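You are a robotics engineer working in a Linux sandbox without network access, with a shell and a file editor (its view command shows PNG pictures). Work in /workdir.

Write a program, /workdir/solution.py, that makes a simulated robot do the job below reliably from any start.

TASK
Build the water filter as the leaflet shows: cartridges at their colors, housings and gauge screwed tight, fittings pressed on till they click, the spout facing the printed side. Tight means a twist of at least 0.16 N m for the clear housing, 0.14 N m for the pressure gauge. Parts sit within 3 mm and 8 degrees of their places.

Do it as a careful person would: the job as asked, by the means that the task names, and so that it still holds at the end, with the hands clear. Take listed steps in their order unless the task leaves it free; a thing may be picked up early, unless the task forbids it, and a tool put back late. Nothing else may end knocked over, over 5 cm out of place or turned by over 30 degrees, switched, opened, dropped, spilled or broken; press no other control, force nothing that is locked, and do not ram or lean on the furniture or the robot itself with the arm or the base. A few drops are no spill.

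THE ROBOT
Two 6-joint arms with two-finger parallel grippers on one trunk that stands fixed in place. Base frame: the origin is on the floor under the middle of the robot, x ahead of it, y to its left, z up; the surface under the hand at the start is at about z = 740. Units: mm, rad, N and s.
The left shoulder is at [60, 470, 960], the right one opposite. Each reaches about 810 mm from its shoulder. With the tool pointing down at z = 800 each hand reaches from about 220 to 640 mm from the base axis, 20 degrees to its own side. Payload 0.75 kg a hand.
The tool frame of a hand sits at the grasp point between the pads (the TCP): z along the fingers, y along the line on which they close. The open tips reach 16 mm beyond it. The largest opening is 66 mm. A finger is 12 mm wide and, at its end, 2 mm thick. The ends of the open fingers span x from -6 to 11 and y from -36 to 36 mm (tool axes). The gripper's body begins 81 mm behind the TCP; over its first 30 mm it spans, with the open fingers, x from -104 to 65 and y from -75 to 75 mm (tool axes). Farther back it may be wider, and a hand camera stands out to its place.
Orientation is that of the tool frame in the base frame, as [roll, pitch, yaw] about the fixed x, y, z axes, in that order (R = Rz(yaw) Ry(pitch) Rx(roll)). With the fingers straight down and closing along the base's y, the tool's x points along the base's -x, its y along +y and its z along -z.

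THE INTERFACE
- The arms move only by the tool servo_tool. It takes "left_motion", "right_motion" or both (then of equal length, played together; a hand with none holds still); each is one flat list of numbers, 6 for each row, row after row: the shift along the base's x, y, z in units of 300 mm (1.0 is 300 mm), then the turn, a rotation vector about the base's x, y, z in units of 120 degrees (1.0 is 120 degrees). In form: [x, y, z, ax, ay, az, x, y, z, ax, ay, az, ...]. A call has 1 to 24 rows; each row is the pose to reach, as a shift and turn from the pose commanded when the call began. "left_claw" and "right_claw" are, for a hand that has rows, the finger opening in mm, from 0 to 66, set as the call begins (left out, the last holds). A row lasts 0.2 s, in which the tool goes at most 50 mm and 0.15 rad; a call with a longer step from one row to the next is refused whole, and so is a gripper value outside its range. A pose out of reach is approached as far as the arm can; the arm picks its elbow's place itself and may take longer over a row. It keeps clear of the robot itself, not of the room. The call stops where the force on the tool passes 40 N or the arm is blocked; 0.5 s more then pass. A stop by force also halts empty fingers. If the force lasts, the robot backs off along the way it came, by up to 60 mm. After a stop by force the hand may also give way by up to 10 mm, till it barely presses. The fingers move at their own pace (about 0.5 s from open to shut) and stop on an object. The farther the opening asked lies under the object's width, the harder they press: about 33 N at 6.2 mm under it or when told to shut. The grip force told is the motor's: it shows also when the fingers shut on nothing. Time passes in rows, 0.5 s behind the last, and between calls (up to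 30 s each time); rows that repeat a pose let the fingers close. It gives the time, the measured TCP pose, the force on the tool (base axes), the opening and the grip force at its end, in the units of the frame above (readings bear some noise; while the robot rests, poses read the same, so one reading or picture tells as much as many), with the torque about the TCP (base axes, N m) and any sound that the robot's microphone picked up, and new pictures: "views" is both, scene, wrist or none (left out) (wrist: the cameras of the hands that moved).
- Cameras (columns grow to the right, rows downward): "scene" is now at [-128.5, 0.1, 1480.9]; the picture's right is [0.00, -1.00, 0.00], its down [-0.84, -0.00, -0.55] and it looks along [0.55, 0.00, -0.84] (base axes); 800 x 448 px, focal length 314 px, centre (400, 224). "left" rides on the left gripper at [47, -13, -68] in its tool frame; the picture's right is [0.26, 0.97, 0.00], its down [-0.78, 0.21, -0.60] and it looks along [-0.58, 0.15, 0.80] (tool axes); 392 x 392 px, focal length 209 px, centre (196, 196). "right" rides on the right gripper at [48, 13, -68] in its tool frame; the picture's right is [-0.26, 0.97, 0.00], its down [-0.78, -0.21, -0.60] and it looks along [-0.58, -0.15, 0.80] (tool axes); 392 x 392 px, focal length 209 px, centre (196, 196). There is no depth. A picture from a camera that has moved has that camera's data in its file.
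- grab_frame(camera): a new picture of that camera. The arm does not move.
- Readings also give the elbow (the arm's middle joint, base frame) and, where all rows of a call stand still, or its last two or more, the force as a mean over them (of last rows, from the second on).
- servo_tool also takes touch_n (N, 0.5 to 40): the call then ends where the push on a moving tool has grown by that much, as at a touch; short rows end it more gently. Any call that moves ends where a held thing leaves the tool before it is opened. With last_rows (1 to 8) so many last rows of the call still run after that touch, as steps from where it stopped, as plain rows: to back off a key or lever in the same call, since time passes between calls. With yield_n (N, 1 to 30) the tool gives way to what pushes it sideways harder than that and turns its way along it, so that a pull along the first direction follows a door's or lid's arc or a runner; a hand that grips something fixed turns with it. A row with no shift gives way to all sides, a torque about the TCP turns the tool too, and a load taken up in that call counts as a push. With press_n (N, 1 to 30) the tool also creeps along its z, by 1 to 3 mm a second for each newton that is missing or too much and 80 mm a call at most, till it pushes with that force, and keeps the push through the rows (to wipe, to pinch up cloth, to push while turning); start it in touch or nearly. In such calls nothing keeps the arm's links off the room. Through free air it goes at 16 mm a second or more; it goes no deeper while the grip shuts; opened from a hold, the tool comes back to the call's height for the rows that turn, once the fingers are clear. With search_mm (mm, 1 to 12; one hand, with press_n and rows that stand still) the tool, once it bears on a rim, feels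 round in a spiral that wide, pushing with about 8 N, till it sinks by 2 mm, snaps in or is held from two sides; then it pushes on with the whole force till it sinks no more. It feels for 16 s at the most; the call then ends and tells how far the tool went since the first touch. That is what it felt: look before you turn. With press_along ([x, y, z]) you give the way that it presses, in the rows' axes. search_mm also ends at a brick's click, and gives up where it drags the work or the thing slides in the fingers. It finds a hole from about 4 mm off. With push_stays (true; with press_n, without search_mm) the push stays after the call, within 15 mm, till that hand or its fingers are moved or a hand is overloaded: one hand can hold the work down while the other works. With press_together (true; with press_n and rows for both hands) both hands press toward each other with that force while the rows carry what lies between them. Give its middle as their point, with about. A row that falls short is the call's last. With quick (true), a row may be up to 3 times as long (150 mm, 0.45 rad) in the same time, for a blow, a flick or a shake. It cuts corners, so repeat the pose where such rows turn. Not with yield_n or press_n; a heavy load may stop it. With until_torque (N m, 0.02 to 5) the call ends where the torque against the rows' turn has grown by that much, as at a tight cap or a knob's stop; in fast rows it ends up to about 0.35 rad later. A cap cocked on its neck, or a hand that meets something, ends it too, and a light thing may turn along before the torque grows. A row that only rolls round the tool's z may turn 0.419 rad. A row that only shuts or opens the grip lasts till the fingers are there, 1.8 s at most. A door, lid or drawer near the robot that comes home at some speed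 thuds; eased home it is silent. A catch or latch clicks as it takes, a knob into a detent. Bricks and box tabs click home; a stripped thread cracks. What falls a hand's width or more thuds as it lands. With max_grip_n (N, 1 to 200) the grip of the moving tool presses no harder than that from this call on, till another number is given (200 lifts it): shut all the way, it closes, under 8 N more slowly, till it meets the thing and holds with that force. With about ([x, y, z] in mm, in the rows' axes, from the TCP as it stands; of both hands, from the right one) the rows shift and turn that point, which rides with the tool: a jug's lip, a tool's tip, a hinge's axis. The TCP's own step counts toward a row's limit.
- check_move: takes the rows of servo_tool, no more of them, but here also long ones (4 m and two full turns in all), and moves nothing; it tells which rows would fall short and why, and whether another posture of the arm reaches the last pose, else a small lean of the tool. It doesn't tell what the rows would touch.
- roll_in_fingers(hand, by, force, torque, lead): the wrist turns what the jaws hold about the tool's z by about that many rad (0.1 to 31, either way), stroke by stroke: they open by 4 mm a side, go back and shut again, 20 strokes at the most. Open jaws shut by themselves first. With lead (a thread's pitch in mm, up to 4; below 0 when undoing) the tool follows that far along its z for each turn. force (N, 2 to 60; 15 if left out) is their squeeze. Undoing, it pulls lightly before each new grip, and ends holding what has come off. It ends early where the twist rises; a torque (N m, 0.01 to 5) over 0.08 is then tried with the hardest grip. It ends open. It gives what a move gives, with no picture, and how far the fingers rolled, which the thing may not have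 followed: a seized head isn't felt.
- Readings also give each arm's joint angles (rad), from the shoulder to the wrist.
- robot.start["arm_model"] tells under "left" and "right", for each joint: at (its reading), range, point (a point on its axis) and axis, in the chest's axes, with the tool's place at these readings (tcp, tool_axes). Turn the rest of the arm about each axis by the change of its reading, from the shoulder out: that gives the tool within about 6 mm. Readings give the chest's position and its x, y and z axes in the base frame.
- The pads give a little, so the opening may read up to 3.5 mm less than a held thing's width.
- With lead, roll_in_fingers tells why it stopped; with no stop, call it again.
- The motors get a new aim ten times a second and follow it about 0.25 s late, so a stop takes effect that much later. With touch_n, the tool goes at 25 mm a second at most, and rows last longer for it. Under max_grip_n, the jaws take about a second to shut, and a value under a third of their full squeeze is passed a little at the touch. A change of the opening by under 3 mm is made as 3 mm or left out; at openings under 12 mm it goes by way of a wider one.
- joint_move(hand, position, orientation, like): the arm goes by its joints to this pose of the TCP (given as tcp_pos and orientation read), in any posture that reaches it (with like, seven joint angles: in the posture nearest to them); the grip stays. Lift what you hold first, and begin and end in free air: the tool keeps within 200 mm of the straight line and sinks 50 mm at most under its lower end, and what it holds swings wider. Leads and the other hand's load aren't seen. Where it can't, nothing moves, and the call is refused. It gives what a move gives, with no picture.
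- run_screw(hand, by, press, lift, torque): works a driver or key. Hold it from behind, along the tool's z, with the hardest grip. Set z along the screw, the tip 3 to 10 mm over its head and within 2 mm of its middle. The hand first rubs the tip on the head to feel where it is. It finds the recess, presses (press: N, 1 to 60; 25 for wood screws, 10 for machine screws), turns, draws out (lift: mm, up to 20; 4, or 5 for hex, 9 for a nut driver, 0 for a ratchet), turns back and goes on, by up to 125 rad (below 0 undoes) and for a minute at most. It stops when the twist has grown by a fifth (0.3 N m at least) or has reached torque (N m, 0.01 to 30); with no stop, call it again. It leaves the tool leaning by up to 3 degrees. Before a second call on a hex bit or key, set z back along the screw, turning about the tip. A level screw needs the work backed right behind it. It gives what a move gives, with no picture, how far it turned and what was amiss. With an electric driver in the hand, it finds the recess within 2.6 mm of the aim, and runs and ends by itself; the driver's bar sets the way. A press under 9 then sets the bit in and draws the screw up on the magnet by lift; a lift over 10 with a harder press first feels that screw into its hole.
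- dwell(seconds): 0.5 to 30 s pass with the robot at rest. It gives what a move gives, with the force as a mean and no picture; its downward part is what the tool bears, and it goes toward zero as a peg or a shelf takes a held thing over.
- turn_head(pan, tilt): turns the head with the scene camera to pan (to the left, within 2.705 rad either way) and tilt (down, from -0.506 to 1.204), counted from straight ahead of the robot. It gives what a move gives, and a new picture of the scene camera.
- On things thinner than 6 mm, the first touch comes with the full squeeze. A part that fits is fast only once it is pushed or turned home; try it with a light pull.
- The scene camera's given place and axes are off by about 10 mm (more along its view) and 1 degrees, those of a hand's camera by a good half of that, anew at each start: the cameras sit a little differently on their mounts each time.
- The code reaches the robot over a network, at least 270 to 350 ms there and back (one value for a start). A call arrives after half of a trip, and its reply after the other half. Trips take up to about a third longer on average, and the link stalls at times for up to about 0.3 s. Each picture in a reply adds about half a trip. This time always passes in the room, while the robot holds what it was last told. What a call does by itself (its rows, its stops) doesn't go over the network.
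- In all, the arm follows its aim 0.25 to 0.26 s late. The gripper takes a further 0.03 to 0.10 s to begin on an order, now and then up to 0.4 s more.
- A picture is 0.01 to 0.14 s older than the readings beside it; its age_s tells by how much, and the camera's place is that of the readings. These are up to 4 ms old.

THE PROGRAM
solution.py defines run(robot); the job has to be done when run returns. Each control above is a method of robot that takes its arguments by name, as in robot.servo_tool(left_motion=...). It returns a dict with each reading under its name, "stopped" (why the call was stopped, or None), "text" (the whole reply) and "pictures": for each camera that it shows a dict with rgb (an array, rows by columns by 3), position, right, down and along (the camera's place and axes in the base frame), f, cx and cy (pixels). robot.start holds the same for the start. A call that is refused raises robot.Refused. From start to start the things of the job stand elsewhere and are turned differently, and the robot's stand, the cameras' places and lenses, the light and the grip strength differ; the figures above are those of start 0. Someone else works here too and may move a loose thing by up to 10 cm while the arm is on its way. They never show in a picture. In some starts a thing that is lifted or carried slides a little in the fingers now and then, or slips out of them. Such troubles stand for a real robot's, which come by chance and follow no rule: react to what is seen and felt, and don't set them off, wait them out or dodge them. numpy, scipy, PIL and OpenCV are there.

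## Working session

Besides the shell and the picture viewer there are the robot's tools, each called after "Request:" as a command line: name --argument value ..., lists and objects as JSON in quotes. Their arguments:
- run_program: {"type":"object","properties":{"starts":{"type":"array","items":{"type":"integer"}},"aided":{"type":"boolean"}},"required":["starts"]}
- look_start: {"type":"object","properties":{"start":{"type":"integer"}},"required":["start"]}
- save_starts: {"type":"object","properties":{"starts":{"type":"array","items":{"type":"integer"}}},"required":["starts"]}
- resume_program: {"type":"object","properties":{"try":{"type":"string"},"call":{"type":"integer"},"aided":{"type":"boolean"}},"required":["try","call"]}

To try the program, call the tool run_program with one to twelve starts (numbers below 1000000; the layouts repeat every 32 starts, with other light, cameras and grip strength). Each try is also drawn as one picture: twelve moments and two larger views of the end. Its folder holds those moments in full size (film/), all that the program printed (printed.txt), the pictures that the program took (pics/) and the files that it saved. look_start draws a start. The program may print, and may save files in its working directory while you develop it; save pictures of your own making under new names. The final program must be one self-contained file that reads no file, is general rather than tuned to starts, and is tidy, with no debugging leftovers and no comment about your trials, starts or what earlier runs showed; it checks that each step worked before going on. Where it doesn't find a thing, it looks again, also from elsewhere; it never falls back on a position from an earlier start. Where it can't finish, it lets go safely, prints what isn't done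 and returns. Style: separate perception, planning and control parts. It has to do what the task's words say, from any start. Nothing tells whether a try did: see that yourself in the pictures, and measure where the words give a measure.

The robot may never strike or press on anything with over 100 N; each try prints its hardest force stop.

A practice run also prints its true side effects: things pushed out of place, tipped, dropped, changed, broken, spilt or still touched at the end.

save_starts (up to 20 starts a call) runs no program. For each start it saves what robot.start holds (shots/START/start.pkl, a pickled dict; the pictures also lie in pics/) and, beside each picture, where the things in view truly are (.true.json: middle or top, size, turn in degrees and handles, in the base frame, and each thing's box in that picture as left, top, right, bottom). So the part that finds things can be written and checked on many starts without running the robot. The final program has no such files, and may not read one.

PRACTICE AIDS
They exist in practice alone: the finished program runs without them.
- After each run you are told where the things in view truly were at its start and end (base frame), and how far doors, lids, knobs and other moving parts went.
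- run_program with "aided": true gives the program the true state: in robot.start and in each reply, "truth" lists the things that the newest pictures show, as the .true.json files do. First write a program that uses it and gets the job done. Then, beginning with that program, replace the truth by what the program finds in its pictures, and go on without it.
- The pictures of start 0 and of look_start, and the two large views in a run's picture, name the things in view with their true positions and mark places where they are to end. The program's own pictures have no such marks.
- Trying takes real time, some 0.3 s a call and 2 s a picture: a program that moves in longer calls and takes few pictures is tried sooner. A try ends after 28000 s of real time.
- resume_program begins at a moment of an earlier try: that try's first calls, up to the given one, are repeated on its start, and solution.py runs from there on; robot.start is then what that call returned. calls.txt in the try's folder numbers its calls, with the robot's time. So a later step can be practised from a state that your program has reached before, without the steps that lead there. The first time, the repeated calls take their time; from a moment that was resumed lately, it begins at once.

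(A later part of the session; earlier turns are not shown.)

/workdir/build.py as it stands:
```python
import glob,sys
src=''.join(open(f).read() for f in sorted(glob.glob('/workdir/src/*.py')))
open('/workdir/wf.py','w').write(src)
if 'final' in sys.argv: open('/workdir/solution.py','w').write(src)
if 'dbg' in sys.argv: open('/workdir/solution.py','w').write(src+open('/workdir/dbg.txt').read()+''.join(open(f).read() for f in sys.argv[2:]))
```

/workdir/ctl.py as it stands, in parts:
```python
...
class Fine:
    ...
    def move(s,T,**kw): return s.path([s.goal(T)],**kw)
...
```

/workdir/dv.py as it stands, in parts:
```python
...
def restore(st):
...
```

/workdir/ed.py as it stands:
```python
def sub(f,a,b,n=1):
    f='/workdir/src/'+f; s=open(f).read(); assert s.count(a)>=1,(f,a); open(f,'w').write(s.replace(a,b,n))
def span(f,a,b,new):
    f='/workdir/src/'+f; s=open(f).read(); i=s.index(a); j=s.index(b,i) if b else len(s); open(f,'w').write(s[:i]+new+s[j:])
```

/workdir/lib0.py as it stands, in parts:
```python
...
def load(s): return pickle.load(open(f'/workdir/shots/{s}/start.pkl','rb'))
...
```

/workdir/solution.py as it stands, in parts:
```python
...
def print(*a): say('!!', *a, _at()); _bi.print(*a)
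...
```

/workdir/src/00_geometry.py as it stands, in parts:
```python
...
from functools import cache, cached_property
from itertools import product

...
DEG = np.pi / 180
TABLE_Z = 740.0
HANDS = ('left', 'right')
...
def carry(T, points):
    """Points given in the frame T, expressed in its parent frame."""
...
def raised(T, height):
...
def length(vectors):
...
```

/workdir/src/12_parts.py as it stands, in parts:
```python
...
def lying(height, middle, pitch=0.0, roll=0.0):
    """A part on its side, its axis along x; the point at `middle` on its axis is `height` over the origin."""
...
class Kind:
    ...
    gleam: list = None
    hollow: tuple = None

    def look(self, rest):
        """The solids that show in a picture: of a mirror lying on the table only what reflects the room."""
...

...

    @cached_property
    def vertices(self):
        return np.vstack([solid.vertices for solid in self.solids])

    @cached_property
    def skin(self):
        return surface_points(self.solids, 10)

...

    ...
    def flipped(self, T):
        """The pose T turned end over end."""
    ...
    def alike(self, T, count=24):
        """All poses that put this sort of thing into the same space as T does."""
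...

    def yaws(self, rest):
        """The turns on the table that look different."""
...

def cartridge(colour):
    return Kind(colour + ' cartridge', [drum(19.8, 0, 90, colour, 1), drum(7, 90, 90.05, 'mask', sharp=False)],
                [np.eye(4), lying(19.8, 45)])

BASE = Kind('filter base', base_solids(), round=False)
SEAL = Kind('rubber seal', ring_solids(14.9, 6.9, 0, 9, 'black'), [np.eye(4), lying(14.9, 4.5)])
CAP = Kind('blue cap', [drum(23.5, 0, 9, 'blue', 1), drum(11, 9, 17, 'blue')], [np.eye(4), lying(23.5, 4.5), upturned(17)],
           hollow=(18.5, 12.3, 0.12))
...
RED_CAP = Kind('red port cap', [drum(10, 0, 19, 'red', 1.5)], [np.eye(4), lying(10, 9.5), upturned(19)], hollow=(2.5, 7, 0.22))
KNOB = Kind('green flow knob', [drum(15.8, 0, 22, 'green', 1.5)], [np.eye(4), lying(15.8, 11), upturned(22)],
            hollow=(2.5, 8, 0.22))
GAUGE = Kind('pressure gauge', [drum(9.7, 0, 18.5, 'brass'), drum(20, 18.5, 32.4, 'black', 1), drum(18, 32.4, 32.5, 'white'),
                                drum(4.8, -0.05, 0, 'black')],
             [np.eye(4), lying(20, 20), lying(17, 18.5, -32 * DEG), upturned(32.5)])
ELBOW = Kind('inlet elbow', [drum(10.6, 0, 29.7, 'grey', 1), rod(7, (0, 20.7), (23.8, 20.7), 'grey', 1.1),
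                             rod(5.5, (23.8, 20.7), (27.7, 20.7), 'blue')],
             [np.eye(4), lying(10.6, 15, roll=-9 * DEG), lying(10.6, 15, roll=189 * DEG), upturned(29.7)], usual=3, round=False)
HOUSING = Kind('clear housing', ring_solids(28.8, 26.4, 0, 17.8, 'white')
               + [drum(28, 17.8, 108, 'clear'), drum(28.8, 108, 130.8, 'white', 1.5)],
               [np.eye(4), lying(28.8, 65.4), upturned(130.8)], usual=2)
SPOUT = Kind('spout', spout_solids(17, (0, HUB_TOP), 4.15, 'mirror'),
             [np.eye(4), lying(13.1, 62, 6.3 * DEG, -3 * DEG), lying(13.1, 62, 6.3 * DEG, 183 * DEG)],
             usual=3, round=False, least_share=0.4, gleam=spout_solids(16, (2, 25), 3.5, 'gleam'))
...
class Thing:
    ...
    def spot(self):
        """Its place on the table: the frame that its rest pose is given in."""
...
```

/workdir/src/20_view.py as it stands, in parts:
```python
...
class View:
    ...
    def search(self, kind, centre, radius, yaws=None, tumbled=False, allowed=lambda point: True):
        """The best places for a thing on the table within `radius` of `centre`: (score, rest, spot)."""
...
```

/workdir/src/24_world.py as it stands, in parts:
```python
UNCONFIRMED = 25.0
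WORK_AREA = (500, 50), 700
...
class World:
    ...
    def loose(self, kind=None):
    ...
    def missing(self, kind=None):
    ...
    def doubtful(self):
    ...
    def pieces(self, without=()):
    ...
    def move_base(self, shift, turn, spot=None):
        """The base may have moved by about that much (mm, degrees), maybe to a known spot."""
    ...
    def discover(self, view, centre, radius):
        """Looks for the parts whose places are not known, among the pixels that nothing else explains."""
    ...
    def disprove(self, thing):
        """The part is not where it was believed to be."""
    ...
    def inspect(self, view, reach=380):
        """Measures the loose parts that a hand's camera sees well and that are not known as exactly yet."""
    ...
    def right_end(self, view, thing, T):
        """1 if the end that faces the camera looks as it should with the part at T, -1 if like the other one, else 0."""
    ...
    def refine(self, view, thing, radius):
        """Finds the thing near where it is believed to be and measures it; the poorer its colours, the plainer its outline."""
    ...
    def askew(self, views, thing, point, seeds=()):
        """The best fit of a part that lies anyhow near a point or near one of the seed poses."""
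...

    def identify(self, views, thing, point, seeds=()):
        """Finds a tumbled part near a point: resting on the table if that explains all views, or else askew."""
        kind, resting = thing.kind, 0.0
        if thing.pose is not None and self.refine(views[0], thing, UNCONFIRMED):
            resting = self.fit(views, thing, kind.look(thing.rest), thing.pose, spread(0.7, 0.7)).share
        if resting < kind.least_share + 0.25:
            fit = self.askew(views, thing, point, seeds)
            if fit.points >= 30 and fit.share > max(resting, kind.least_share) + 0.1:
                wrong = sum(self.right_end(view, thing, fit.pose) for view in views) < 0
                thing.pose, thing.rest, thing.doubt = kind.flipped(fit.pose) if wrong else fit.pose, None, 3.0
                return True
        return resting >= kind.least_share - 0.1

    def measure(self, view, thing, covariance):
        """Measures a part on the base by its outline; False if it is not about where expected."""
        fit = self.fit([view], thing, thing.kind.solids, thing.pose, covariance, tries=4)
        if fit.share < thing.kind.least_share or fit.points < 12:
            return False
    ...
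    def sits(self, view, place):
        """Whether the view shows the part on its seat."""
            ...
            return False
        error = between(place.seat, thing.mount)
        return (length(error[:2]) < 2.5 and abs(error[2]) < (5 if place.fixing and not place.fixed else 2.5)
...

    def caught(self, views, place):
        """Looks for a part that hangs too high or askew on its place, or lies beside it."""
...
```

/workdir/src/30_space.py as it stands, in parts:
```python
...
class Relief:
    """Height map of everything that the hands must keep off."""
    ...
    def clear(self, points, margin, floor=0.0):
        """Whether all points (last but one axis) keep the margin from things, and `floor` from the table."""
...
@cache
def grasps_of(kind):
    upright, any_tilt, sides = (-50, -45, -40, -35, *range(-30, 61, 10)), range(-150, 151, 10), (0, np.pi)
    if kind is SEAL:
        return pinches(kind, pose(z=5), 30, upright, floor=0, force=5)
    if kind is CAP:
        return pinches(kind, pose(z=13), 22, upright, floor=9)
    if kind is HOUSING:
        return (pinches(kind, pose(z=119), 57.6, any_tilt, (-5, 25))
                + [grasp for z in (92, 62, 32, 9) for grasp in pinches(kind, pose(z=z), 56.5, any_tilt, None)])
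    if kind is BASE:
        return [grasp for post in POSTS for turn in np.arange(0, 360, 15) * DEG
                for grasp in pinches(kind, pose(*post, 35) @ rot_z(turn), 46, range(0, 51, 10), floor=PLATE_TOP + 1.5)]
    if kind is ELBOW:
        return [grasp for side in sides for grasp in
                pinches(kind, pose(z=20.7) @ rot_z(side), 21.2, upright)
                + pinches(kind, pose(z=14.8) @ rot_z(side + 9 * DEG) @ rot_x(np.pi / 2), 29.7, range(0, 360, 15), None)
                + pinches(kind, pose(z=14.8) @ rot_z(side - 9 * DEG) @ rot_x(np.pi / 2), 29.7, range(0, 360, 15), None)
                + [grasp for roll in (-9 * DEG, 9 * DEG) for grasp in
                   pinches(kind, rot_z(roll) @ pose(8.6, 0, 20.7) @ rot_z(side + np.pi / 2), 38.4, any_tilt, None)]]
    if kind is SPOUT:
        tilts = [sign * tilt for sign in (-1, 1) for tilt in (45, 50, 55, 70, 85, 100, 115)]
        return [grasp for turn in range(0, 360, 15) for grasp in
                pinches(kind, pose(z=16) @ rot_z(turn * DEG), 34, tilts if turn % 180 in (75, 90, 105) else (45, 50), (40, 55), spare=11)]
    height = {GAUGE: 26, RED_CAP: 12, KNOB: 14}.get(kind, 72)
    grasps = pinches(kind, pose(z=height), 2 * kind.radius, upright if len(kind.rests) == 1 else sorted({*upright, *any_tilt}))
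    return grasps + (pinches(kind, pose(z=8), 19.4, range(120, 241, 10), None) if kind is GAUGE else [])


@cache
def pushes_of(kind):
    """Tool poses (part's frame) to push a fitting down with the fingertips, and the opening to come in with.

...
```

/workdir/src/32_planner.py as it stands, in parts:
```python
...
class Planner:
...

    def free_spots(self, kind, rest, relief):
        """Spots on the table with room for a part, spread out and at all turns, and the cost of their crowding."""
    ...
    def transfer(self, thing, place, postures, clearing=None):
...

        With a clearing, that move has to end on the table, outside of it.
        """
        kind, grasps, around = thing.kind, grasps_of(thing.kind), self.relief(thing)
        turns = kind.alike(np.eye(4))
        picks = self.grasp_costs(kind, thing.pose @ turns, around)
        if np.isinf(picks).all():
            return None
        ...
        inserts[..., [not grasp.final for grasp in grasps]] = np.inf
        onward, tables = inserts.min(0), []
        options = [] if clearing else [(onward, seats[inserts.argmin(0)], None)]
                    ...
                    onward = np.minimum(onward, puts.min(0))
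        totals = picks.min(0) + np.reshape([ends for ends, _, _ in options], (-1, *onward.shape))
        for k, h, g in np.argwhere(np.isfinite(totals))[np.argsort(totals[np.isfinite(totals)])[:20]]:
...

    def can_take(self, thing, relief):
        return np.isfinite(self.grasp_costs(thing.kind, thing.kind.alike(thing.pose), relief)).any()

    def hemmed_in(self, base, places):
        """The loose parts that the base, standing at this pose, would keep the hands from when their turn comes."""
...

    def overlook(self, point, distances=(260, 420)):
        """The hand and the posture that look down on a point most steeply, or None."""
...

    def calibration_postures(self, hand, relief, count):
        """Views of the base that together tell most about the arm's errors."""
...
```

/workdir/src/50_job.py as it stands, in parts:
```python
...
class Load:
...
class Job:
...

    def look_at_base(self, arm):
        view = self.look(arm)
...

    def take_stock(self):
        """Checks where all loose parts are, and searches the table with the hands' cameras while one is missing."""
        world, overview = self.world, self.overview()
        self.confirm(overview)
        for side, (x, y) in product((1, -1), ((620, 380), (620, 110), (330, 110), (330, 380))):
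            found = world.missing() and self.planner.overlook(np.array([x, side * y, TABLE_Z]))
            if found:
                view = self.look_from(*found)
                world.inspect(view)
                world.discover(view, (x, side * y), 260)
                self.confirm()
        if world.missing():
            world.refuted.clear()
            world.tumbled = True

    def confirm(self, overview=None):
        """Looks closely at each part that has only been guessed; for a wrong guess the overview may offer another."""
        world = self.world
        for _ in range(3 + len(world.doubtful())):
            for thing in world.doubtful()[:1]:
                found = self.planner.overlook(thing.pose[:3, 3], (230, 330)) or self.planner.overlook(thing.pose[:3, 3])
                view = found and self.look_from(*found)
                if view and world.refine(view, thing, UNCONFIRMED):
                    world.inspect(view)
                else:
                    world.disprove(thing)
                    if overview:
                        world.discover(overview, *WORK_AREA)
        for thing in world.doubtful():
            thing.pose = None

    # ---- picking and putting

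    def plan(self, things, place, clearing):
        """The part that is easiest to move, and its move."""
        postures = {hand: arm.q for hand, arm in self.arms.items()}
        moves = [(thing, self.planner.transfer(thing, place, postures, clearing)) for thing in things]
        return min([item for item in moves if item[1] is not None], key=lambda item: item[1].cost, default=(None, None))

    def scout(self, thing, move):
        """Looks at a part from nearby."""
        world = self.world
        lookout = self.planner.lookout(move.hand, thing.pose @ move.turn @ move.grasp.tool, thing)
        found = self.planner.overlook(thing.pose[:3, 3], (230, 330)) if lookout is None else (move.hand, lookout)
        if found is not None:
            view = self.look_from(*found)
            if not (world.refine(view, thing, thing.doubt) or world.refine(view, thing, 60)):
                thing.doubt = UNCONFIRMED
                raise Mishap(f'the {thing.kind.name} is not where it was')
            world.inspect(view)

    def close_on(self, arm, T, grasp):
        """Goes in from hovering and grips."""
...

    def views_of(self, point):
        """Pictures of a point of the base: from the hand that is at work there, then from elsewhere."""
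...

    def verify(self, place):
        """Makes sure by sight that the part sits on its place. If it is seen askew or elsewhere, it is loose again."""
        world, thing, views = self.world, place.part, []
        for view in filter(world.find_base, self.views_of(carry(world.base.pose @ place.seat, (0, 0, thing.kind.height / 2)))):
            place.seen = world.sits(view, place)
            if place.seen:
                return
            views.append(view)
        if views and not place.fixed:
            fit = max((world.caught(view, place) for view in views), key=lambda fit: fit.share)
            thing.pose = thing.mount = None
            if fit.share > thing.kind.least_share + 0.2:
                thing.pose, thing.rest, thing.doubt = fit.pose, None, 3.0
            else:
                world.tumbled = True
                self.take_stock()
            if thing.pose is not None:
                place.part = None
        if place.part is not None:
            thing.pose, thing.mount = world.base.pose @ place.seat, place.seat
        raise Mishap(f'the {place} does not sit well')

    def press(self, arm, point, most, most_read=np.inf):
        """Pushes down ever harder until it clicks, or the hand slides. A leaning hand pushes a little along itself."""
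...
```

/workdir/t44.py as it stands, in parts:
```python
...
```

```bash
cd /workdir; cat > e1.py <<'EOF'
from ed import *
span('32_planner.py','    def overlook(self','    def calibration_postures','''    def outlooks(self, point, distance, slant=0.0, count=1):
        """Hands and postures that see a point from different sides, about that far off and that much from the vertical."""
        relief = self.relief()
        options = [(hand, q) for hand in HANDS for q in self.viewpoints(hand, point, relief, (0.8 * distance, 1.6 * distance))]
        if not options:
            return []
        rays = np.array([self.calibration.camera(hand, q)[:3, 3] for hand, q in options]) - point
        sights = rays / length(rays)[:, None]
        hidden = ~relief.clear(point + sights[:, None, None] * np.arange(15, 200, 5)[:, None, None], 4)
        costs = (np.abs(np.arccos(sights[:, 2]) - slant) + np.abs(length(rays) / distance - 1) + hidden.sum(1) / 5
                 + [length(SHOULDER[hand][:3, 3] - point) / 1000 for hand, _ in options]
                 + self.restlessness * self.dice.random(len(options)) / 2)
        chosen = []
        for _ in range(count):
            k = costs.argmin()
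            chosen.append(options[k])
            costs += 3 * (1 - length(sights - sights[k]) / 0.8).clip(0)
        return chosen

''')
sub('32_planner.py',"""        picks = self.grasp_costs(kind, thing.pose @ turns, around)
        if np.isinf""","""        picks = self.pick_costs(thing, around)
        if np.isinf""")
span('32_planner.py','    def can_take','    def hemmed_in','''    def can_take(self, thing, relief):
        return np.isfinite(self.pick_costs(thing, relief)).any()

''')
sub('32_planner.py','    def free_spots','''    def pick_costs(self, thing, relief):
        """The grasp costs of a loose part; the fingers may come near what it lies askew on."""
        return self.grasp_costs(thing.kind, thing.kind.alike(raised(thing.pose, 3.0 * (thing.rest is None))), relief)

    def free_spots''')
span('32_planner.py','        onward, tables = inserts.min(0), []','        totals = picks.min(0)','''        usual = thing.rest in range(kind.usual)
        onward, by_table, tables = inserts.min(0), np.full(inserts.shape[1:], np.inf), []
        options = [(onward, seats[inserts.argmin(0)], None)] if usual and not clearing else []
        relief = Relief(self.world.pieces([thing]) + clearing.pieces) if clearing else around
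        for rest in range(kind.usual if usual else len(kind.rests)):
            if options and min((picks.min(0) + ends).min() for ends, _, _ in options) < (9 if rest else self.REGRASP_COST):
                break
            tables.append(self.resting_costs(kind, rest, relief))
            for table_rest, (states, costs) in [*enumerate(tables)] * 3:
                if len(states):
                    worth = (costs + (onward if table_rest < kind.usual else by_table)).min((1, 2, 3), keepdims=True)
                    puts = (costs + worth.clip(0, 30 if clearing else np.inf) + self.REGRASP_COST).reshape(-1, *onward.shape)
                    options.append((puts.min(0), states.reshape(-1, 4, 4)[puts.argmin(0)], table_rest))
                    onward, by_table = np.minimum(onward, puts.min(0)), np.minimum(by_table, puts.min(0))
''')
sub('32_planner.py','''        With a clearing, that move has to end on the table, outside of it.
''','''        With a clearing, that move has to end on the table, outside of it. A part that has tumbled is set upright first.
''')

span('50_job.py','    def take_stock','    # ---- picking and putting','''    def take_stock(self):
        """Checks where all loose parts are. While one is missing, the hands' cameras search the table, then the base."""
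        world, overview = self.world, self.overview()
        self.confirm(overview)
        for side, (x, y) in product((1, -1), ((620, 380), (620, 110), (330, 110), (330, 380))):
            for view in self.views_of(np.array([x, side * y, TABLE_Z]), 320) if world.missing() else []:
                world.inspect(view)
                world.discover(view, (x, side * y), 260)
                self.confirm()
        for x in (-100, 0, 100):
            if world.missing() and world.tumbled:
                point = carry(world.base.pose, (x, 0, BOSS_TOP))
                views = list(filter(world.find_base, self.views_of(point, 250, 25 * DEG, 2)))
                for thing in world.missing() if len(views) > 1 else []:
                    world.identify(views, thing, point)
        if world.missing():
            world.refuted.clear()
            world.tumbled = True

    def confirm(self, overview=None):
        """Looks closely at each part that has only been guessed; for a wrong guess the overview may offer another."""
        world = self.world
        for _ in range(3 + len(world.doubtful())):
            for thing in world.doubtful()[:1]:
                if not self.examine(thing):
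                    world.disprove(thing)
                    if overview:
                        world.discover(overview, *WORK_AREA)
        for thing in world.doubtful():
            thing.pose = None

    def examine(self, thing):
        """Looks down on a part, from two sides if it may lie askew; tells whether it is there."""
        world, point = self.world, carry(thing.pose, thing.kind.middle)
        views = list(self.views_of(point, 260, 15 * DEG * world.tumbled, 1 + world.tumbled))
        if len(views) > 1:
            return world.identify(views, thing, point)
        if not views or not world.refine(views[0], thing, UNCONFIRMED):
            return False
        world.inspect(views[0])
        return True

''')
sub('50_job.py','''    def look_at_base(self''','''    def views_of(self, point, distance, slant=0.0, count=1):
        """Pictures of a point from different sides; each is taken when it is asked for."""
        return (self.look_from(*outlook) for outlook in self.planner.outlooks(point, distance, slant, count))

    def look_at_base(self''')
span('50_job.py','    def scout','    def close_on','''    def scout(self, thing, move):
        """Looks at a part from near where the hand is to take it; failing that, from above."""
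        world = self.world
        lookout = self.planner.lookout(move.hand, thing.pose @ move.turn @ move.grasp.tool, thing)
        if lookout is not None:
            view = self.look_from(move.hand, lookout)
            if world.refine(view, thing, thing.doubt) or world.refine(view, thing, 60):
                return world.inspect(view)
        if not self.examine(thing):
            thing.pose = None
            raise Mishap(f'the {thing.kind.name} is not where it was')

''')
span('50_job.py','''    def views_of(self, point):''','    def press(self','''    def verify(self, place):
        """Makes sure by sight that the part sits on its place. If it is seen askew or elsewhere, it is loose again."""
        world, thing, views = self.world, place.part, []
        at_hand = [self.look(arm) for arm in self.arms.values() if not self.is_parked(arm)]
        point = carry(world.base.pose @ place.seat, thing.kind.middle)
        for view in filter(world.find_base, chain(at_hand, self.views_of(point, 200, 35 * DEG, 2))):
            place.seen = world.sits(view, place)
            if place.seen:
                return
            views.append(view)
        if len(views) > 1 and not place.fixed:
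            thing.pose, thing.mount, world.tumbled = None, None, True
            if not world.caught(views[-2:], place):
                self.take_stock()
            if thing.pose is not None:
                place.part = None
        if place.part is not None:
            thing.pose, thing.mount = world.base.pose @ place.seat, place.seat
        raise Mishap(f'the {place} does not sit well')

''')
sub('00_geometry.py','import product','import chain, product')
sub('24_world.py','''        if thing.pose is not None and self.refine(views[0], thing, UNCONFIRMED):''','''        if thing.pose is not None and thing.rest is not None and self.refine(views[0], thing, UNCONFIRMED):''')
# grasps for parts that have tumbled
sub('30_space.py','''        return pinches(kind, pose(z=5), 30, upright, floor=0, force=5)
''','''        return (pinches(kind, pose(z=5), 30, upright, floor=0, force=5)
                + pinches(kind, pose(z=4.5), 30, [tilt for tilt in any_tilt if abs(tilt) > 60], None, force=5))
''')
sub('30_space.py','''        return pinches(kind, pose(z=13), 22, upright, floor=9)
''','''        return pinches(kind, pose(z=13), 22, upright, floor=9) + pinches(kind, pose(z=4.5), 47, range(0, 360, 15), None)
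''')
EOF
python3 e1.py; cat t9.py; cat t38.py; grep -n "overlook\|glances" src/*.py
```

```text
from t5 import *
def fill(W,s):
    L=data(s)
    for th in W.parts:
        if th.pose is None:
            T=[t for l in L[2:] for t in l['o']['truth'] if t['name']=={'spout':'chrome spout'}.get(th.kind.name,NAMES.get(th.kind.name,th.kind.name))]
            for t in T:
                if all(o.pose is None or length(o.spot[:2,3]-t['centre'][:2])>25 for o in W.parts):
                    th.rest=min(1,len(th.kind.rests)-1); th.pose=on_table(*t['centre'][:2],t['yaw']*DEG)@th.kind.rests[th.rest]; break
def do(W,P,th,pl,post,keep=None):
    out=[]
    for n in range(5):
        t=time.time(); m=P.transfer(th,pl,post,None if keep is None else Clearing([(BASE.solids[0],T) for T in keep]+built(keep[-1],leaflet_steps()),keep[-1])); t=time.time()-t
        if m is None: out.append('NONE'); return out,False
        src=th.pose@m.turn@m.grasp.tool
        rel=P.relief(th); a=W.calibration.joints(m.hand,src); b=W.calibration.joints(m.hand,raised(m.target@m.grasp.tool,20 if m.rest is not None else pl.entry-pl.release+15))
        lk=P.lookout(m.hand,src,th)
        r1=P.route(m.hand,post[m.hand],a if lk is None else lk,P.relief(),66); r2=P.route(m.hand,a,b,rel,m.grasp.width,carry(inverse(m.grasp.tool),th.kind.skin))
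        out.append('%s c%.1f z%d lean%d>%d r%s %s%s%s(%.0fs)'%(m.hand[0],m.cost,carry(m.grasp.tool,PAD)[2],lean(src)/DEG,lean(m.target@m.grasp.tool)/DEG,m.rest,'' if lk is not None else 'NOLOOK ','' if r1 is not None else 'NOR1 ','' if r2 is not None else 'NOR2 ',t))
        th.pose=m.target
        if m.rest is None:
            th.mount=pl.mount(PLATE_TOP if pl.fixing else pl.lodge); W.move_base(0,0); pl.part=th; pl.done=True
            if pl.fixing=='screw':
                h,op=SCREW_GRIPS[th.kind]; f=P.screwing(carry(W.base.pose,(*pl.xy,h)),op,P.relief(th))
                out.append('NOSCREW' if f is None else 'screw %s %d'%(f[0][0],(f[2]-f[1])/DEG))
            return out,True
        th.rest=m.rest
        if keep is not None: return out,True
    return out,False
def sim(s):
    W=world(s); W.move_base(0,0); fill(W,s); P=Planner(W); places=leaflet_steps(); post=PARKED
    b=W.calibration.base; print('start',s,'base',b[:2,3],round(heading(b)/DEG),'cost',P.base_costs(b[None],places))
    for k in range(4):
        t=time.time(); opts=P.base_drags(places); t=time.time()-t; ok=False
        for way,bl in opts:
            g=P.base_grasp(way,bl)
            if g is None: continue
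            bl=bl+[x for x in P.hemmed_in(way[-1],places) if x not in bl]
            print('  drag',g[0],carry(g[1].tool,PAD)[0].round(),way[-1][:2,3],round(heading(way[-1])/DEG),'cost',P.base_costs(way[-1:],places),[x.kind.name for x in bl],'%.1fs'%t)
            for th in bl: print('     ',th.kind.name,do(W,P,th,[p for p in places if p.kind is th.kind][0],post,way))
            W.move_base(0,0,way[-1]); ok=True; break
        if not ok: break
    for pl in places:
        C=W.loose(pl.kind)
        if not C: print('  missing',pl.kind.name); continue
        o,ok=do(W,P,C[0],pl,post)
        if V or not ok or any('NO' in x for x in o) or pl.kind in(SPOUT,): print('  ',pl.kind.name.ljust(15),' | '.join(o),flush=True)
if __name__=='__main__':
    V=sys.argv[1]=='v'
    for s in sys.argv[2:]: sim(int(s))
from dv import *
W,P=snap('032_start9',221); pl=Planner(W); W.calibration.state[:36]=0; R=Relief([])
for k in dict.fromkeys(PARTS):
    if k in CARTRIDGES[1:]: continue
    for r,rest in enumerate(k.rests):
        row=''
        for d in (560,620,660,690,720,750,780):
            yaws=np.arange(0,360,10)*DEG if len(k.yaws(rest))>1 else np.zeros(1)
            T=k.alike(on_table(60+d,-470,yaws)@rest,24 if len(yaws)==1 else 4)
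            c=np.stack([pl.pose_costs('right',T@g.tool,g.opening,R) for g in grasps_of(k)],-1)
            row+=' %3.0f'%(100*np.isfinite(c).any((1,2)).mean())
        print('%-18s'%k.name,r,len(grasps_of(k)),row,flush=True)
```

```bash
cd /workdir; cat > e2.py <<'EOF'
from ed import *
span('24_world.py','        error = between(place.seat, thing.mount)','    def caught','''        error, play = between(place.seat, thing.mount), place.fixing and not place.fixed
        low, high = (PLATE_TOP - place.lodge - 4, 5) if play else (-2.5, 2.5)
        return length(error[:2]) < 2.5 and low < error[2] < high and length(error[3:]) < 7 * DEG

''')
EOF
python3 e2.py; python3 build.py; python3 lint.py | head -20; ls runs | awk -F_ '{a[$1]=a[$1]" "substr($2,6)} END {for (k in a) print k, a[k]}' | sort | tail -18; du -sh runs; df -h . | tail -1; cat t5.py | head -30
```

```text
unused local angles drum
unused local scale drum
unused local arc ring_solids
unused local grid edge_offsets
unused local angles right_end
unused local z right_end
unused local others fit
unused local solids askew
unused local blur askew
unused local doubt askew
unused local tilts grasps_of
unused local top pushes_of
unused local ahead pushes_of
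unused local hand grasp_costs
unused local last hemmed_in
unused local poses base_costs
unused local relief base_costs
unused local here base_grasp
unused local start send
unused local postures plan
020  0
021  0
022  0
023  0 1
024  10 11 12 13 2 3 4 5 6 7 8 9
025  0 8
026  0
027  0 3 5 6
028  0 14 15 16 3 7
029  0
030  0
031  0 1 14 15 16 2 3 7
032  10 11 12 14 4 5 6 7 8 9
033  9
034  14
035  10 17 19 21 23 27 28 4 7 9
036  27
037  18 19 20 22 23 24 25 26 29 30 31 9
4.7G	runs
/dev/vda        252G  6.2G   75G   8% /
from dv import *
NAMES={'blue cap':'blue centering cap'}
def world(s):
    st=pickle.load(open(f'shots/{s}/start.pkl','rb')); W=World(st); W.calibration=getcal(s); d=pickle.load(open(f'v/w{s}.pkl','rb'))
    W.table.pose=d['table']; W.leaflet.pose=d['leaflet']
    for t,(T,r) in zip(W.parts,d['parts']): t.pose,t.rest,t.doubt=T,r,UNCONFIRMED
    return W
def samples(v,W,things,out,key):
    pcs=[(s,v.local(T)) for s,T in W.pieces()+v.screens+W.table.pieces]; rng=np.random.default_rng(0)
    for th in things:
        ys,xs=np.nonzero(v.mask(th.pieces)); 
        if not len(ys): continue
        i=rng.choice(len(ys),150); px=np.c_[xs[i],ys[i]].astype(float); e=1.5 if key=='hand' else .8
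        H=np.array([v.first_hits(pcs,px+d) for d in((0,0),(e,0),(-e,0),(0,e),(0,-e))]); nm=np.array([s.material for s,_ in pcs]+['none'])
        for k in range(len(px)):
            if (nm[H[:,k]]==nm[H[0,k]]).all() and H[0,k]>=0 and pcs[H[0,k]][0] in th.kind.solids: out.setdefault((key,nm[H[0,k]],th.kind.name),[]).append(v.colours[ys[i[k]],xs[i[k]]]-v.wood)
if __name__=='__main__':
  out={}; rec=[]
  for s in map(int,sys.argv[2:]):
    W=world(s); L=data(s); t0=time.time(); woods=[]
    for l in L[3:]:
        v=W.view(l['o'],l['h']); ok=[]; woods.append(v.wood)
        for th in W.parts:
            if th.pose is None or length(v.camera[:3,3]-th.pose[:3,3])>420 or W.exposure(v,th)<.7: continue
            old=th.pose; f=W.refine(v,th,max(th.doubt,4)); d=length(v.camera[:3,3]-th.pose[:3,3])
            rec.append((s,L.index(l) if 0 else [id(x) for x in L].index(id(l)),th.kind.name,d,None if f is None else f.share,th.pose,th.rest,W.parts.index(th)))
            if f is not None and f.share>.6: ok.append(th)
        samples(v,W,ok+[W.table,W.base],out,'hand')
    v=W.view(L[2]['o'],'scene'); ok=[]
    for th in W.parts:
```

```bash
cd /workdir; (timeout 500 python3 t52.py off > t52off.txt 2>&1 &) ; timeout 400 python3 t38.py
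```

```text
white cartridge    0 33  100 100 100 100 100 100   0
white cartridge    1 33  100  78  56  44  19  11   0
clear housing      0 123  100 100 100 100 100 100   0
clear housing      1 123  100  83  72  61  50  39  11
clear housing      2 123  100 100 100 100 100 100   0
blue cap           0 38  100 100 100 100 100   0   0
blue cap           1 38  100  83  61  50  31   0   0
blue cap           2 38  100 100 100 100 100   0   0
pressure gauge     0 46  100 100 100 100 100   0   0
pressure gauge     1 46  100  83  61  50  33   0   0
pressure gauge     2 46  100  78  61  44  19   0   0
pressure gauge     3 46  100 100 100 100 100   0   0
green flow knob    0 33  100 100 100 100   0   0   0
green flow knob    1 33  100  72  61  44  19   0   0
green flow knob    2 33    0   0   0   0   0   0   0
red port cap       0 33  100 100 100 100   0   0   0
red port cap       1 33  100  72  61  39  11   0   0
red port cap       2 33    0   0   0   0   0   0   0
spout              0 106  100 100 100  92  78   0   0
spout              1 106  100 100  83  36   8   0   0
spout              2 106  100 100  83  36   8   0   0
inlet elbow        0 248  100 100 100 100  61   0   0
inlet elbow        1 248  100  97  97  78  25   0   0
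inlet elbow        2 248  100  97  97  72  28   0   0
inlet elbow        3 248   94  89  67  56  11   0   0
rubber seal        0 32  100 100 100 100   0   0   0
rubber seal        1 32  100  72  61  44  19   0   0
```

```bash
cd /workdir; cat > e3.py <<'EOF'
from ed import *
span('30_space.py','@cache\ndef grasps_of','@cache\ndef pushes_of','''@cache
def grasps_of(kind):
    upright, any_tilt, sides = (-50, -45, -40, -35, *range(-30, 61, 10)), range(-170, 181, 10), (0, np.pi)
    if kind is SEAL:
        return (pinches(kind, pose(z=5), 30, upright, floor=0, force=5)
                + pinches(kind, pose(z=4.5), 30, [tilt for tilt in any_tilt if 60 < abs(tilt) < 150], None, force=5))
    if kind is CAP:
        return pinches(kind, pose(z=13), 22, upright, floor=9) + pinches(kind, pose(z=3.5), 47, any_tilt, None)
    if kind is HOUSING:
        return (pinches(kind, pose(z=119), 57.6, any_tilt, (-5, 25))
                + [grasp for z in (92, 62, 32, 9) for grasp in pinches(kind, pose(z=z), 56.5, any_tilt, None)])
    if kind is BASE:
        return [grasp for post in POSTS for turn in np.arange(0, 360, 15) * DEG
                for grasp in pinches(kind, pose(*post, 35) @ rot_z(turn), 46, range(0, 51, 10), floor=PLATE_TOP + 1.5)]
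    if kind is ELBOW:
        return [grasp for side in sides for grasp in
                pinches(kind, pose(z=20.7) @ rot_z(side), 21.2, upright)
                + pinches(kind, pose(z=14.8) @ rot_x(side + np.pi / 2), 29.7, any_tilt, None)
                + [grasp for roll in (-9 * DEG, 9 * DEG) for grasp in
                   pinches(kind, rot_z(roll) @ pose(8.6, 0, 20.7) @ rot_z(side + np.pi / 2), 38.4, any_tilt, None)]]
    if kind is SPOUT:
        tilts = [sign * tilt for sign in (-1, 1) for tilt in (45, 50, 55, 70, 85, 100, 115)]
        return [grasp for turn in range(0, 360, 15) for grasp in
                pinches(kind, pose(z=16) @ rot_z(turn * DEG), 34, tilts if turn % 180 in (75, 90, 105) else (45, 50), (40, 55), spare=11)]
    high, low, width = {GAUGE: (26, 8, 19.4), RED_CAP: (12, 7, 20), KNOB: (14, 8, 31.6)}.get(kind, (72, 45, 39.6))
    return (pinches(kind, pose(z=high), 2 * kind.radius, sorted({*upright, *any_tilt}))
            + pinches(kind, pose(z=low), width, [tilt for tilt in any_tilt if abs(tilt) > 35], None))


''')
sub('12_parts.py','''    hollow: tuple = None
''','''    hollow: tuple = None
    reversible: bool = False
''')
sub('12_parts.py','''    def yaws(self''','''    @cached_property
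    def turns(self):
        """All turns that make no difference to it."""
        return np.concatenate([self.alike(T) for T in [np.eye(4)] + [self.flipped(np.eye(4))] * self.reversible])

    def yaws(self''')
sub('12_parts.py','''[np.eye(4), lying(19.8, 45)])''','''[np.eye(4), lying(19.8, 45)], reversible=True)''')
sub('12_parts.py','''lying(14.9, 4.5)])''','''lying(14.9, 4.5)], reversible=True)''')
sub('32_planner.py','''thing.kind.alike(raised(thing.pose, 3.0 * (thing.rest is None))), relief)''','''raised(thing.pose, 3.0 * (thing.rest is None)) @ thing.kind.turns, relief)''')
sub('32_planner.py','''        kind, grasps, around = thing.kind, grasps_of(thing.kind), self.relief(thing)
        turns = kind.alike(np.eye(4))
''','''        kind, grasps, turns, around = thing.kind, grasps_of(thing.kind), thing.kind.turns, self.relief(thing)
''')
EOF
python3 e3.py; sed -i 's/T=k.alike(on_table(60+d,-470,yaws)@rest,24 if len(yaws)==1 else 4)/T=(on_table(60+d,-470,yaws)@rest)[:,None]@k.turns/' t38.py; timeout 500 python3 t38.py; cat t52off.txt; python3 t44.py
```

```text
white cartridge    0 67  100 100 100 100 100 100   0
white cartridge    1 67  100 100  83  72  50  39   0
clear housing      0 138  100 100 100 100 100 100   0
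clear housing      1 138  100 100 100 100  83  61  28
clear housing      2 138  100 100 100 100 100 100   0
blue cap           0 50  100 100 100 100 100   0   0
blue cap           1 50  100 100 100 100  56   0   0
blue cap           2 50  100 100 100 100   0   0   0
pressure gauge     0 67  100 100 100 100 100   0   0
pressure gauge     1 67  100 100 100 100  94   0   0
pressure gauge     2 67  100 100 100  89  56   0   0
pressure gauge     3 67  100 100 100 100 100   0   0
green flow knob    0 67  100 100 100 100   0   0   0
green flow knob    1 67  100 100  83  61  39   0   0
green flow knob    2 67  100 100 100 100   0   0   0
red port cap       0 67  100 100 100 100   0   0   0
red port cap       1 67  100  72  61  39  22   0   0
red port cap       2 67  100 100 100 100   0   0   0
spout              0 106  100 100 100  92  78   0   0
spout              1 106  100 100  83  36   8   0   0
spout              2 106  100 100  83  36   8   0   0
inlet elbow        0 244  100 100 100 100  61   0   0
inlet elbow        1 244  100 100 100  81  31   0   0
inlet elbow        2 244  100 100 100  81  31   0   0
inlet elbow        3 244  100  89  67  56  11   0   0
rubber seal        0 30  100 100 100 100   0   0   0
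rubber seal        1 30  100 100  83  61  39   0   0
18 orange cartridge ([538.0, 207.0, 760.0], 90, -93.0) ok True rest 1 [ 5. -4. -0.] tilt 90 ang 8 [] 0s
19 red port cap ([294.0, 150.0, 749.0], 0, -41.0) ok True rest 0 [-2.  6.  0.] tilt 0 ang 17 [] 0s
19 pressure gauge ([273.0, -219.0, 756.0], 0, -38.0) ok True rest 0 [1. 7. 0.] tilt 0 ang 22 [] 0s
19 blue cap ([435.0, 473.0, 748.0], 0, 99.0) ok True rest None [-6.  8.  5.] tilt 10 ang 8 ['1.00 90'] 1s
19 rubber seal ([306.0, 97.0, 744.0], 0, 176.0) ok True rest 0 [-1.  5.  0.] tilt 0 ang 8 ['0.84 71'] 1s
19 blue cap ([263.0, 334.0, 748.0], 0, 26.0) ok True rest 0 [-5.  6.  0.] tilt 0 ang 8 [] 0s
19 clear housing ([393.0, -127.0, 769.0], 90, 32.0) ok True rest 1 [-0.  7. -0.] tilt 90 ang 38 [] 1s
20 green flow knob ([339.0, -98.0, 751.0], 0, 149.0) ok True rest 0 [ 3. -1.  0.] tilt 0 ang 1 [] 0s
20 pressure gauge ([249.0, -187.0, 756.0], 180, -133.0) ok True rest 3 [3. 0. 0.] tilt 180 ang 1 [] 1s
20 orange cartridge ([434.0, 259.0, 785.0], 0, -6.0) ok True rest 0 [3. 1. 0.] tilt 0 ang 20 [] 0s
20 clear housing ([488.0, -167.0, 805.0], 0, -125.0) ok True rest 0 [ 3. -0.  0.] tilt 0 ang 25 [] 0s
22 red port cap ([341.0, -308.0, 749.0], 0, 107.0) ok True rest 0 [-2. -5.  0.] tilt 0 ang 1 [] 0s
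22 green flow knob ([333.0, -102.0, 756.0], 90, -36.0) ok True rest 1 [ 0. -4. -0.] tilt 90 ang 27 [] 0s
22 pressure gauge ([455.0, -289.0, 756.0], 0, 52.0) ok True rest 0 [-2. -6.  0.] tilt 0 ang 1 [] 1s
22 inlet elbow ([371.0, -486.0, 749.0], 91, -131.0) ok True rest 1 [-12. -12.   2.] tilt 90 ang 1 [] 1s
22 orange cartridge ([305.0, 276.0, 760.0], 90, 45.0) ok True rest 1 [ 5. -4. -0.] tilt 90 ang 17 [] 0s
22 white cartridge ([268.0, 211.0, 759.0], 90, -79.0) ok True rest 1 [ 4. -4.  1.] tilt 90 ang 8 [] 0s
23 pressure gauge ([435.0, -240.0, 756.0], 0, 94.0) ok True rest 0 [4. 0. 0.] tilt 0 ang 1 [] 1s
23 blue cap ([426.0, 122.0, 748.0], 0, 115.0) ok True rest 0 [2. 0. 0.] tilt 0 ang 8 [] 0s
23 blue cap ([487.0, 388.0, 748.0], 0, 177.0) ok True rest 0 [ 0. -0.  0.] tilt 0 ang 8 [] 0s
23 white cartridge ([588.0, 250.0, 785.0], 0, -103.0) ok True rest 0 [2. 1. 0.] tilt 0 ang 14 [] 0s
23 orange cartridge ([678.0, 183.0, 760.0], 90, 144.0) ok True rest 1 [ 2.  1. -0.] tilt 90 ang 5 [] 0s
24 green flow knob ([537.0, -165.0, 756.0], 90, 102.0) ok True rest 1 [ 1. -4. -0.] tilt 90 ang 1 [] 0s
24 clear housing ([525.0, -229.0, 769.0], 90, -73.0) ok True rest 1 [ 2. -4. -0.] tilt 90 ang 27 ['0.75 179'] 2s
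25 black cartridge ([472.0, 185.0, 760.0], 90, 153.0) ok True rest 1 [ 4.  0. -0.] tilt 90 ang 17 ['0.50 76'] 1s
25 white cartridge ([418.0, 211.0, 760.0], 90, 144.0) ok True rest 1 [ 4.  0. -0.] tilt 90 ang 7 [] 0s
25 clear housing ([668.0, -312.0, 769.0], 90, 49.0) ok True rest 1 [ 5.  1. -0.] tilt 90 ang 2 ['0.80 173'] 2s
26 green flow knob ([304.0, -214.0, 756.0], 87, -108.0) ok True rest 1 [-1. -2. -0.] tilt 90 ang 21 ['0.00 0'] 1s
26 blue cap ([435.0, 209.0, 748.0], 0, 141.0) ok True rest 0 [ 1. -4.  0.] tilt 0 ang 7 [] 0s
26 orange cartridge ([485.0, 246.0, 760.0], 90, 62.0) ok True rest 1 [ 1. -4. -0.] tilt 90 ang 7 [] 0s
26 clear housing ([641.0, -303.0, 805.0], 0, -82.0) ok True rest 0 [-0. -4.  0.] tilt 0 ang 16 [] 0s
26 black cartridge ([504.0, 356.0, 785.0], 0, 125.0) ok False rest 0 [ 15. -20.   0.] tilt 0 ang 14 ['0.06 6'] 1s
29 red port cap ([346.0, -129.0, 749.0], 0, -66.0) ok True rest 0 [4. 2. 0.] tilt 0 ang 2 [] 0s
29 green flow knob ([363.0, -325.0, 751.0], 0, -116.0) ok True rest 0 [5. 3. 0.] tilt 0 ang 1 ['0.00 0'] 1s
29 blue cap ([360.0, 17.0, 748.0], 0, -5.0) ok True rest 0 [4. 2. 0.] tilt 0 ang 28 [] 0s
29 blue cap ([332.0, 65.0, 748.0], 0, -7.0) ok True rest 0 [4. 1. 0.] tilt 0 ang 29 [] 0s
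29 orange cartridge ([484.0, 290.0, 760.0], 90, -163.0) ok True rest 1 [ 3.  2. -0.] tilt 90 ang 26 [] 0s
30 white cartridge ([472.0, 268.0, 760.0], 90, 53.0) ok True rest 1 [ 2.  1. -0.] tilt 90 ang 17 [] 0s
30 orange cartridge ([389.0, 57.0, 760.0], 90, 88.0) ok True rest 1 [ 3.  1. -0.] tilt 90 ang 8 [] 0s
30 black cartridge ([538.0, 259.0, 760.0], 90, -88.0) ok True rest 1 [ 3.  1. -0.] tilt 90 ang 8 ['0.00 0'] 1s
31 black cartridge ([428.0, 530.0, 760.0], 90, 100.0) ok True rest 1 [ 3. -1. -0.] tilt 90 ang 8 [] 0s
31 clear housing ([587.0, -143.0, 769.0], 90, 76.0) ok True rest 1 [ 3. -1. -0.] tilt 90 ang 20 [] 1s
31 clear housing ([535.0, -37.0, 769.0], 90, 143.0) ok True rest 1 [ 2. -1. -0.] tilt 90 ang 11 [] 1s
9 green flow knob ([488.0, -109.0, 756.0], 87, 30.0) ok True rest 1 [-3.  3. -0.] tilt 90 ang 1 ['0.80 57'] 1s
9 pressure gauge ([407.0, -283.0, 756.0], 0, -50.0) ok True rest 0 [-3.  4.  0.] tilt 0 ang 28 [] 1s
9 black cartridge ([602.0, 232.0, 760.0], 90, -57.0) ok True rest 1 [-3.  5. -0.] tilt 90 ang 8 [] 1s
[ 698.47 -168.06  740.  ] 57.994753291217876 2 2.198044235197553 [  30.51 -282.17   -0.01]
-90 [0, 0, 0]; -80 [0, 0, 0]; -70 [0, 0, 0]; -60 [0, 2, 2]; -50 [0, 2, 2]; -40 [0, 2, 2]; -30 [0, 1, 1]; -20 [0, 2, 2]; -10 [0, 1, 1]; 0 [0, 0, 0]; 10 [0, 0, 0]; 20 [0, 0, 0]; 30 [0, 2, 2]; 40 [0, 2, 2]; 50 [0, 2, 2]; 60 [0, 1, 1]; 70 [0, 2, 2]; 80 [0, 3, 3]; 90 [0, 0, 0]; 
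```

```bash
cd /workdir; cat > e4.py <<'EOF'
from ed import *
span('24_world.py','    def identify','    def measure(self','''    def identify(self, views, thing, point, seeds=()):
        """Finds a tumbled part near a point: resting on the table if that explains all views, or else askew."""
        kind, resting = thing.kind, 0.0
        if thing.pose is not None and thing.rest is not None and self.refine(views[0], thing, UNCONFIRMED):
            resting = self.fit(views, thing, kind.look(thing.rest), thing.pose, spread(0.7, 0.7)).share
        if resting < kind.least_share + 0.25:
            fit = self.askew(views, thing, point, seeds)
            if fit.points >= 30 and fit.share > max(resting, kind.least_share) + 0.1:
                if resting == 0 or length(carry(fit.pose, kind.middle) - carry(thing.pose, kind.middle)) > 9:
                    wrong = sum(self.right_end(view, thing, fit.pose) for view in views) < 0
                    if wrong:
                        fit = self.fit(views, thing, kind.solids, kind.flipped(fit.pose), spread((2, 2, 6), (4, 4, 0.01)), tries=6)
                    thing.pose, thing.rest, thing.doubt = fit.pose, None, 3.0
                return True
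        return resting >= kind.least_share - 0.1

''')
EOF
python3 e4.py
cat > lay.py <<'EOF'
from dv import *
import re
def layout(s):
    if s==13:
        import t5,t9; W=t5.world(13); W.move_base(0,0); t9.fill(W,13); return W
    d=[d for d in sorted(glob.glob(f'runs/03[1257]_start{s}'))][-1]
    for l in open(d+'/t.txt'):
        if l.startswith(('  pick','  drag','STEP')): n=int(re.search(r'\[\d+ p(\d+) ',l)[1]); break
    o,st=pickle.load(open(d+'/p%03d.pkl'%n,'rb')); W=restore(st)
    for t in W.parts:
        if t.pose is not None: t.doubt=min(t.doubt,3); t.pose=on_table(*t.spot[:2,3],heading(t.spot))@t.kind.rests[t.rest]
    return W
if __name__=='__main__':
    out={}
    for s in range(32):
        W=layout(s); c=W.calibration
        out[s]=dict(cal=(c.state,c.covariance,c.mounts),table=W.table.pose,leaflet=W.leaflet.pose,base=W.base.pose,parts=[(t.pose,t.rest,t.doubt,None) for t in W.parts],wood={})
        d=lambda t:min(length(t.spot[:2,3]-S[:2,3]) for S in SHOULDER.values())
        print(s,'miss',[t.kind.name for t in W.missing()],'far',[(t.kind.name,t.rest,int(d(t))) for t in W.loose() if d(t)>640],'near',[(t.kind.name,int(t.spot[0,3])) for t in W.loose() if t.spot[0,3]<235])
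    pickle.dump(out,open('layouts.pkl','wb'))
EOF
python3 lay.py
```

```text
0 miss ['pressure gauge'] far [('clear housing', 1, 671), ('clear housing', 1, 680)] near []
1 miss [] far [('white cartridge', 0, 648), ('clear housing', 1, 697), ('clear housing', 1, 667), ('blue cap', 0, 718)] near []
2 miss [] far [('clear housing', 1, 718)] near []
3 miss [] far [] near []
4 miss [] far [('clear housing', 1, 682)] near []
5 miss [] far [('clear housing', 1, 657), ('clear housing', 1, 650)] near []
6 miss [] far [] near []
7 miss [] far [] near [('rubber seal', 210)]
8 miss [] far [] near []
9 miss [] far [('clear housing', 1, 653), ('blue cap', 0, 671), ('blue cap', 0, 693), ('inlet elbow', 2, 695)] near []
10 miss [] far [('blue cap', 0, 703), ('red port cap', 0, 668)] near []
11 miss [] far [] near []
12 miss [] far [('blue cap', 0, 695)] near []
13 miss [] far [('clear housing', 1, 656), ('spout', 1, 904)] near []
14 miss [] far [] near []
15 miss ['pressure gauge'] far [('red port cap', 0, 649)] near []
16 miss [] far [('clear housing', 1, 657), ('clear housing', 1, 661)] near []
17 miss [] far [('clear housing', 1, 714), ('clear housing', 1, 653), ('black cartridge', 0, 657), ('inlet elbow', 2, 655)] near []
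18 miss [] far [] near [('blue cap', 218), ('inlet elbow', 213), ('rubber seal', 211)]
19 miss [] far [('blue cap', 0, 652), ('inlet elbow', 2, 706)] near []
20 miss [] far [('clear housing', 1, 644)] near []
21 miss [] far [('clear housing', 1, 683), ('clear housing', 1, 704)] near []
22 miss [] far [] near []
23 miss [] far [('orange cartridge', 0, 670), ('rubber seal', 0, 684)] near []
24 miss ['pressure gauge'] far [('blue cap', 0, 669)] near []
25 miss [] far [('clear housing', 1, 664)] near []
26 miss ['pressure gauge'] far [('white cartridge', 0, 649)] near []
27 miss [] far [('clear housing', 1, 653), ('black cartridge', 0, 665)] near []
28 miss [] far [('clear housing', 1, 691), ('clear housing', 1, 651)] near []
29 miss ['pressure gauge', 'rubber seal'] far [('white cartridge', 0, 640)] near []
30 miss [] far [('rubber seal', 0, 657)] near []
31 miss [] far [('clear housing', 1, 645)] near []
```

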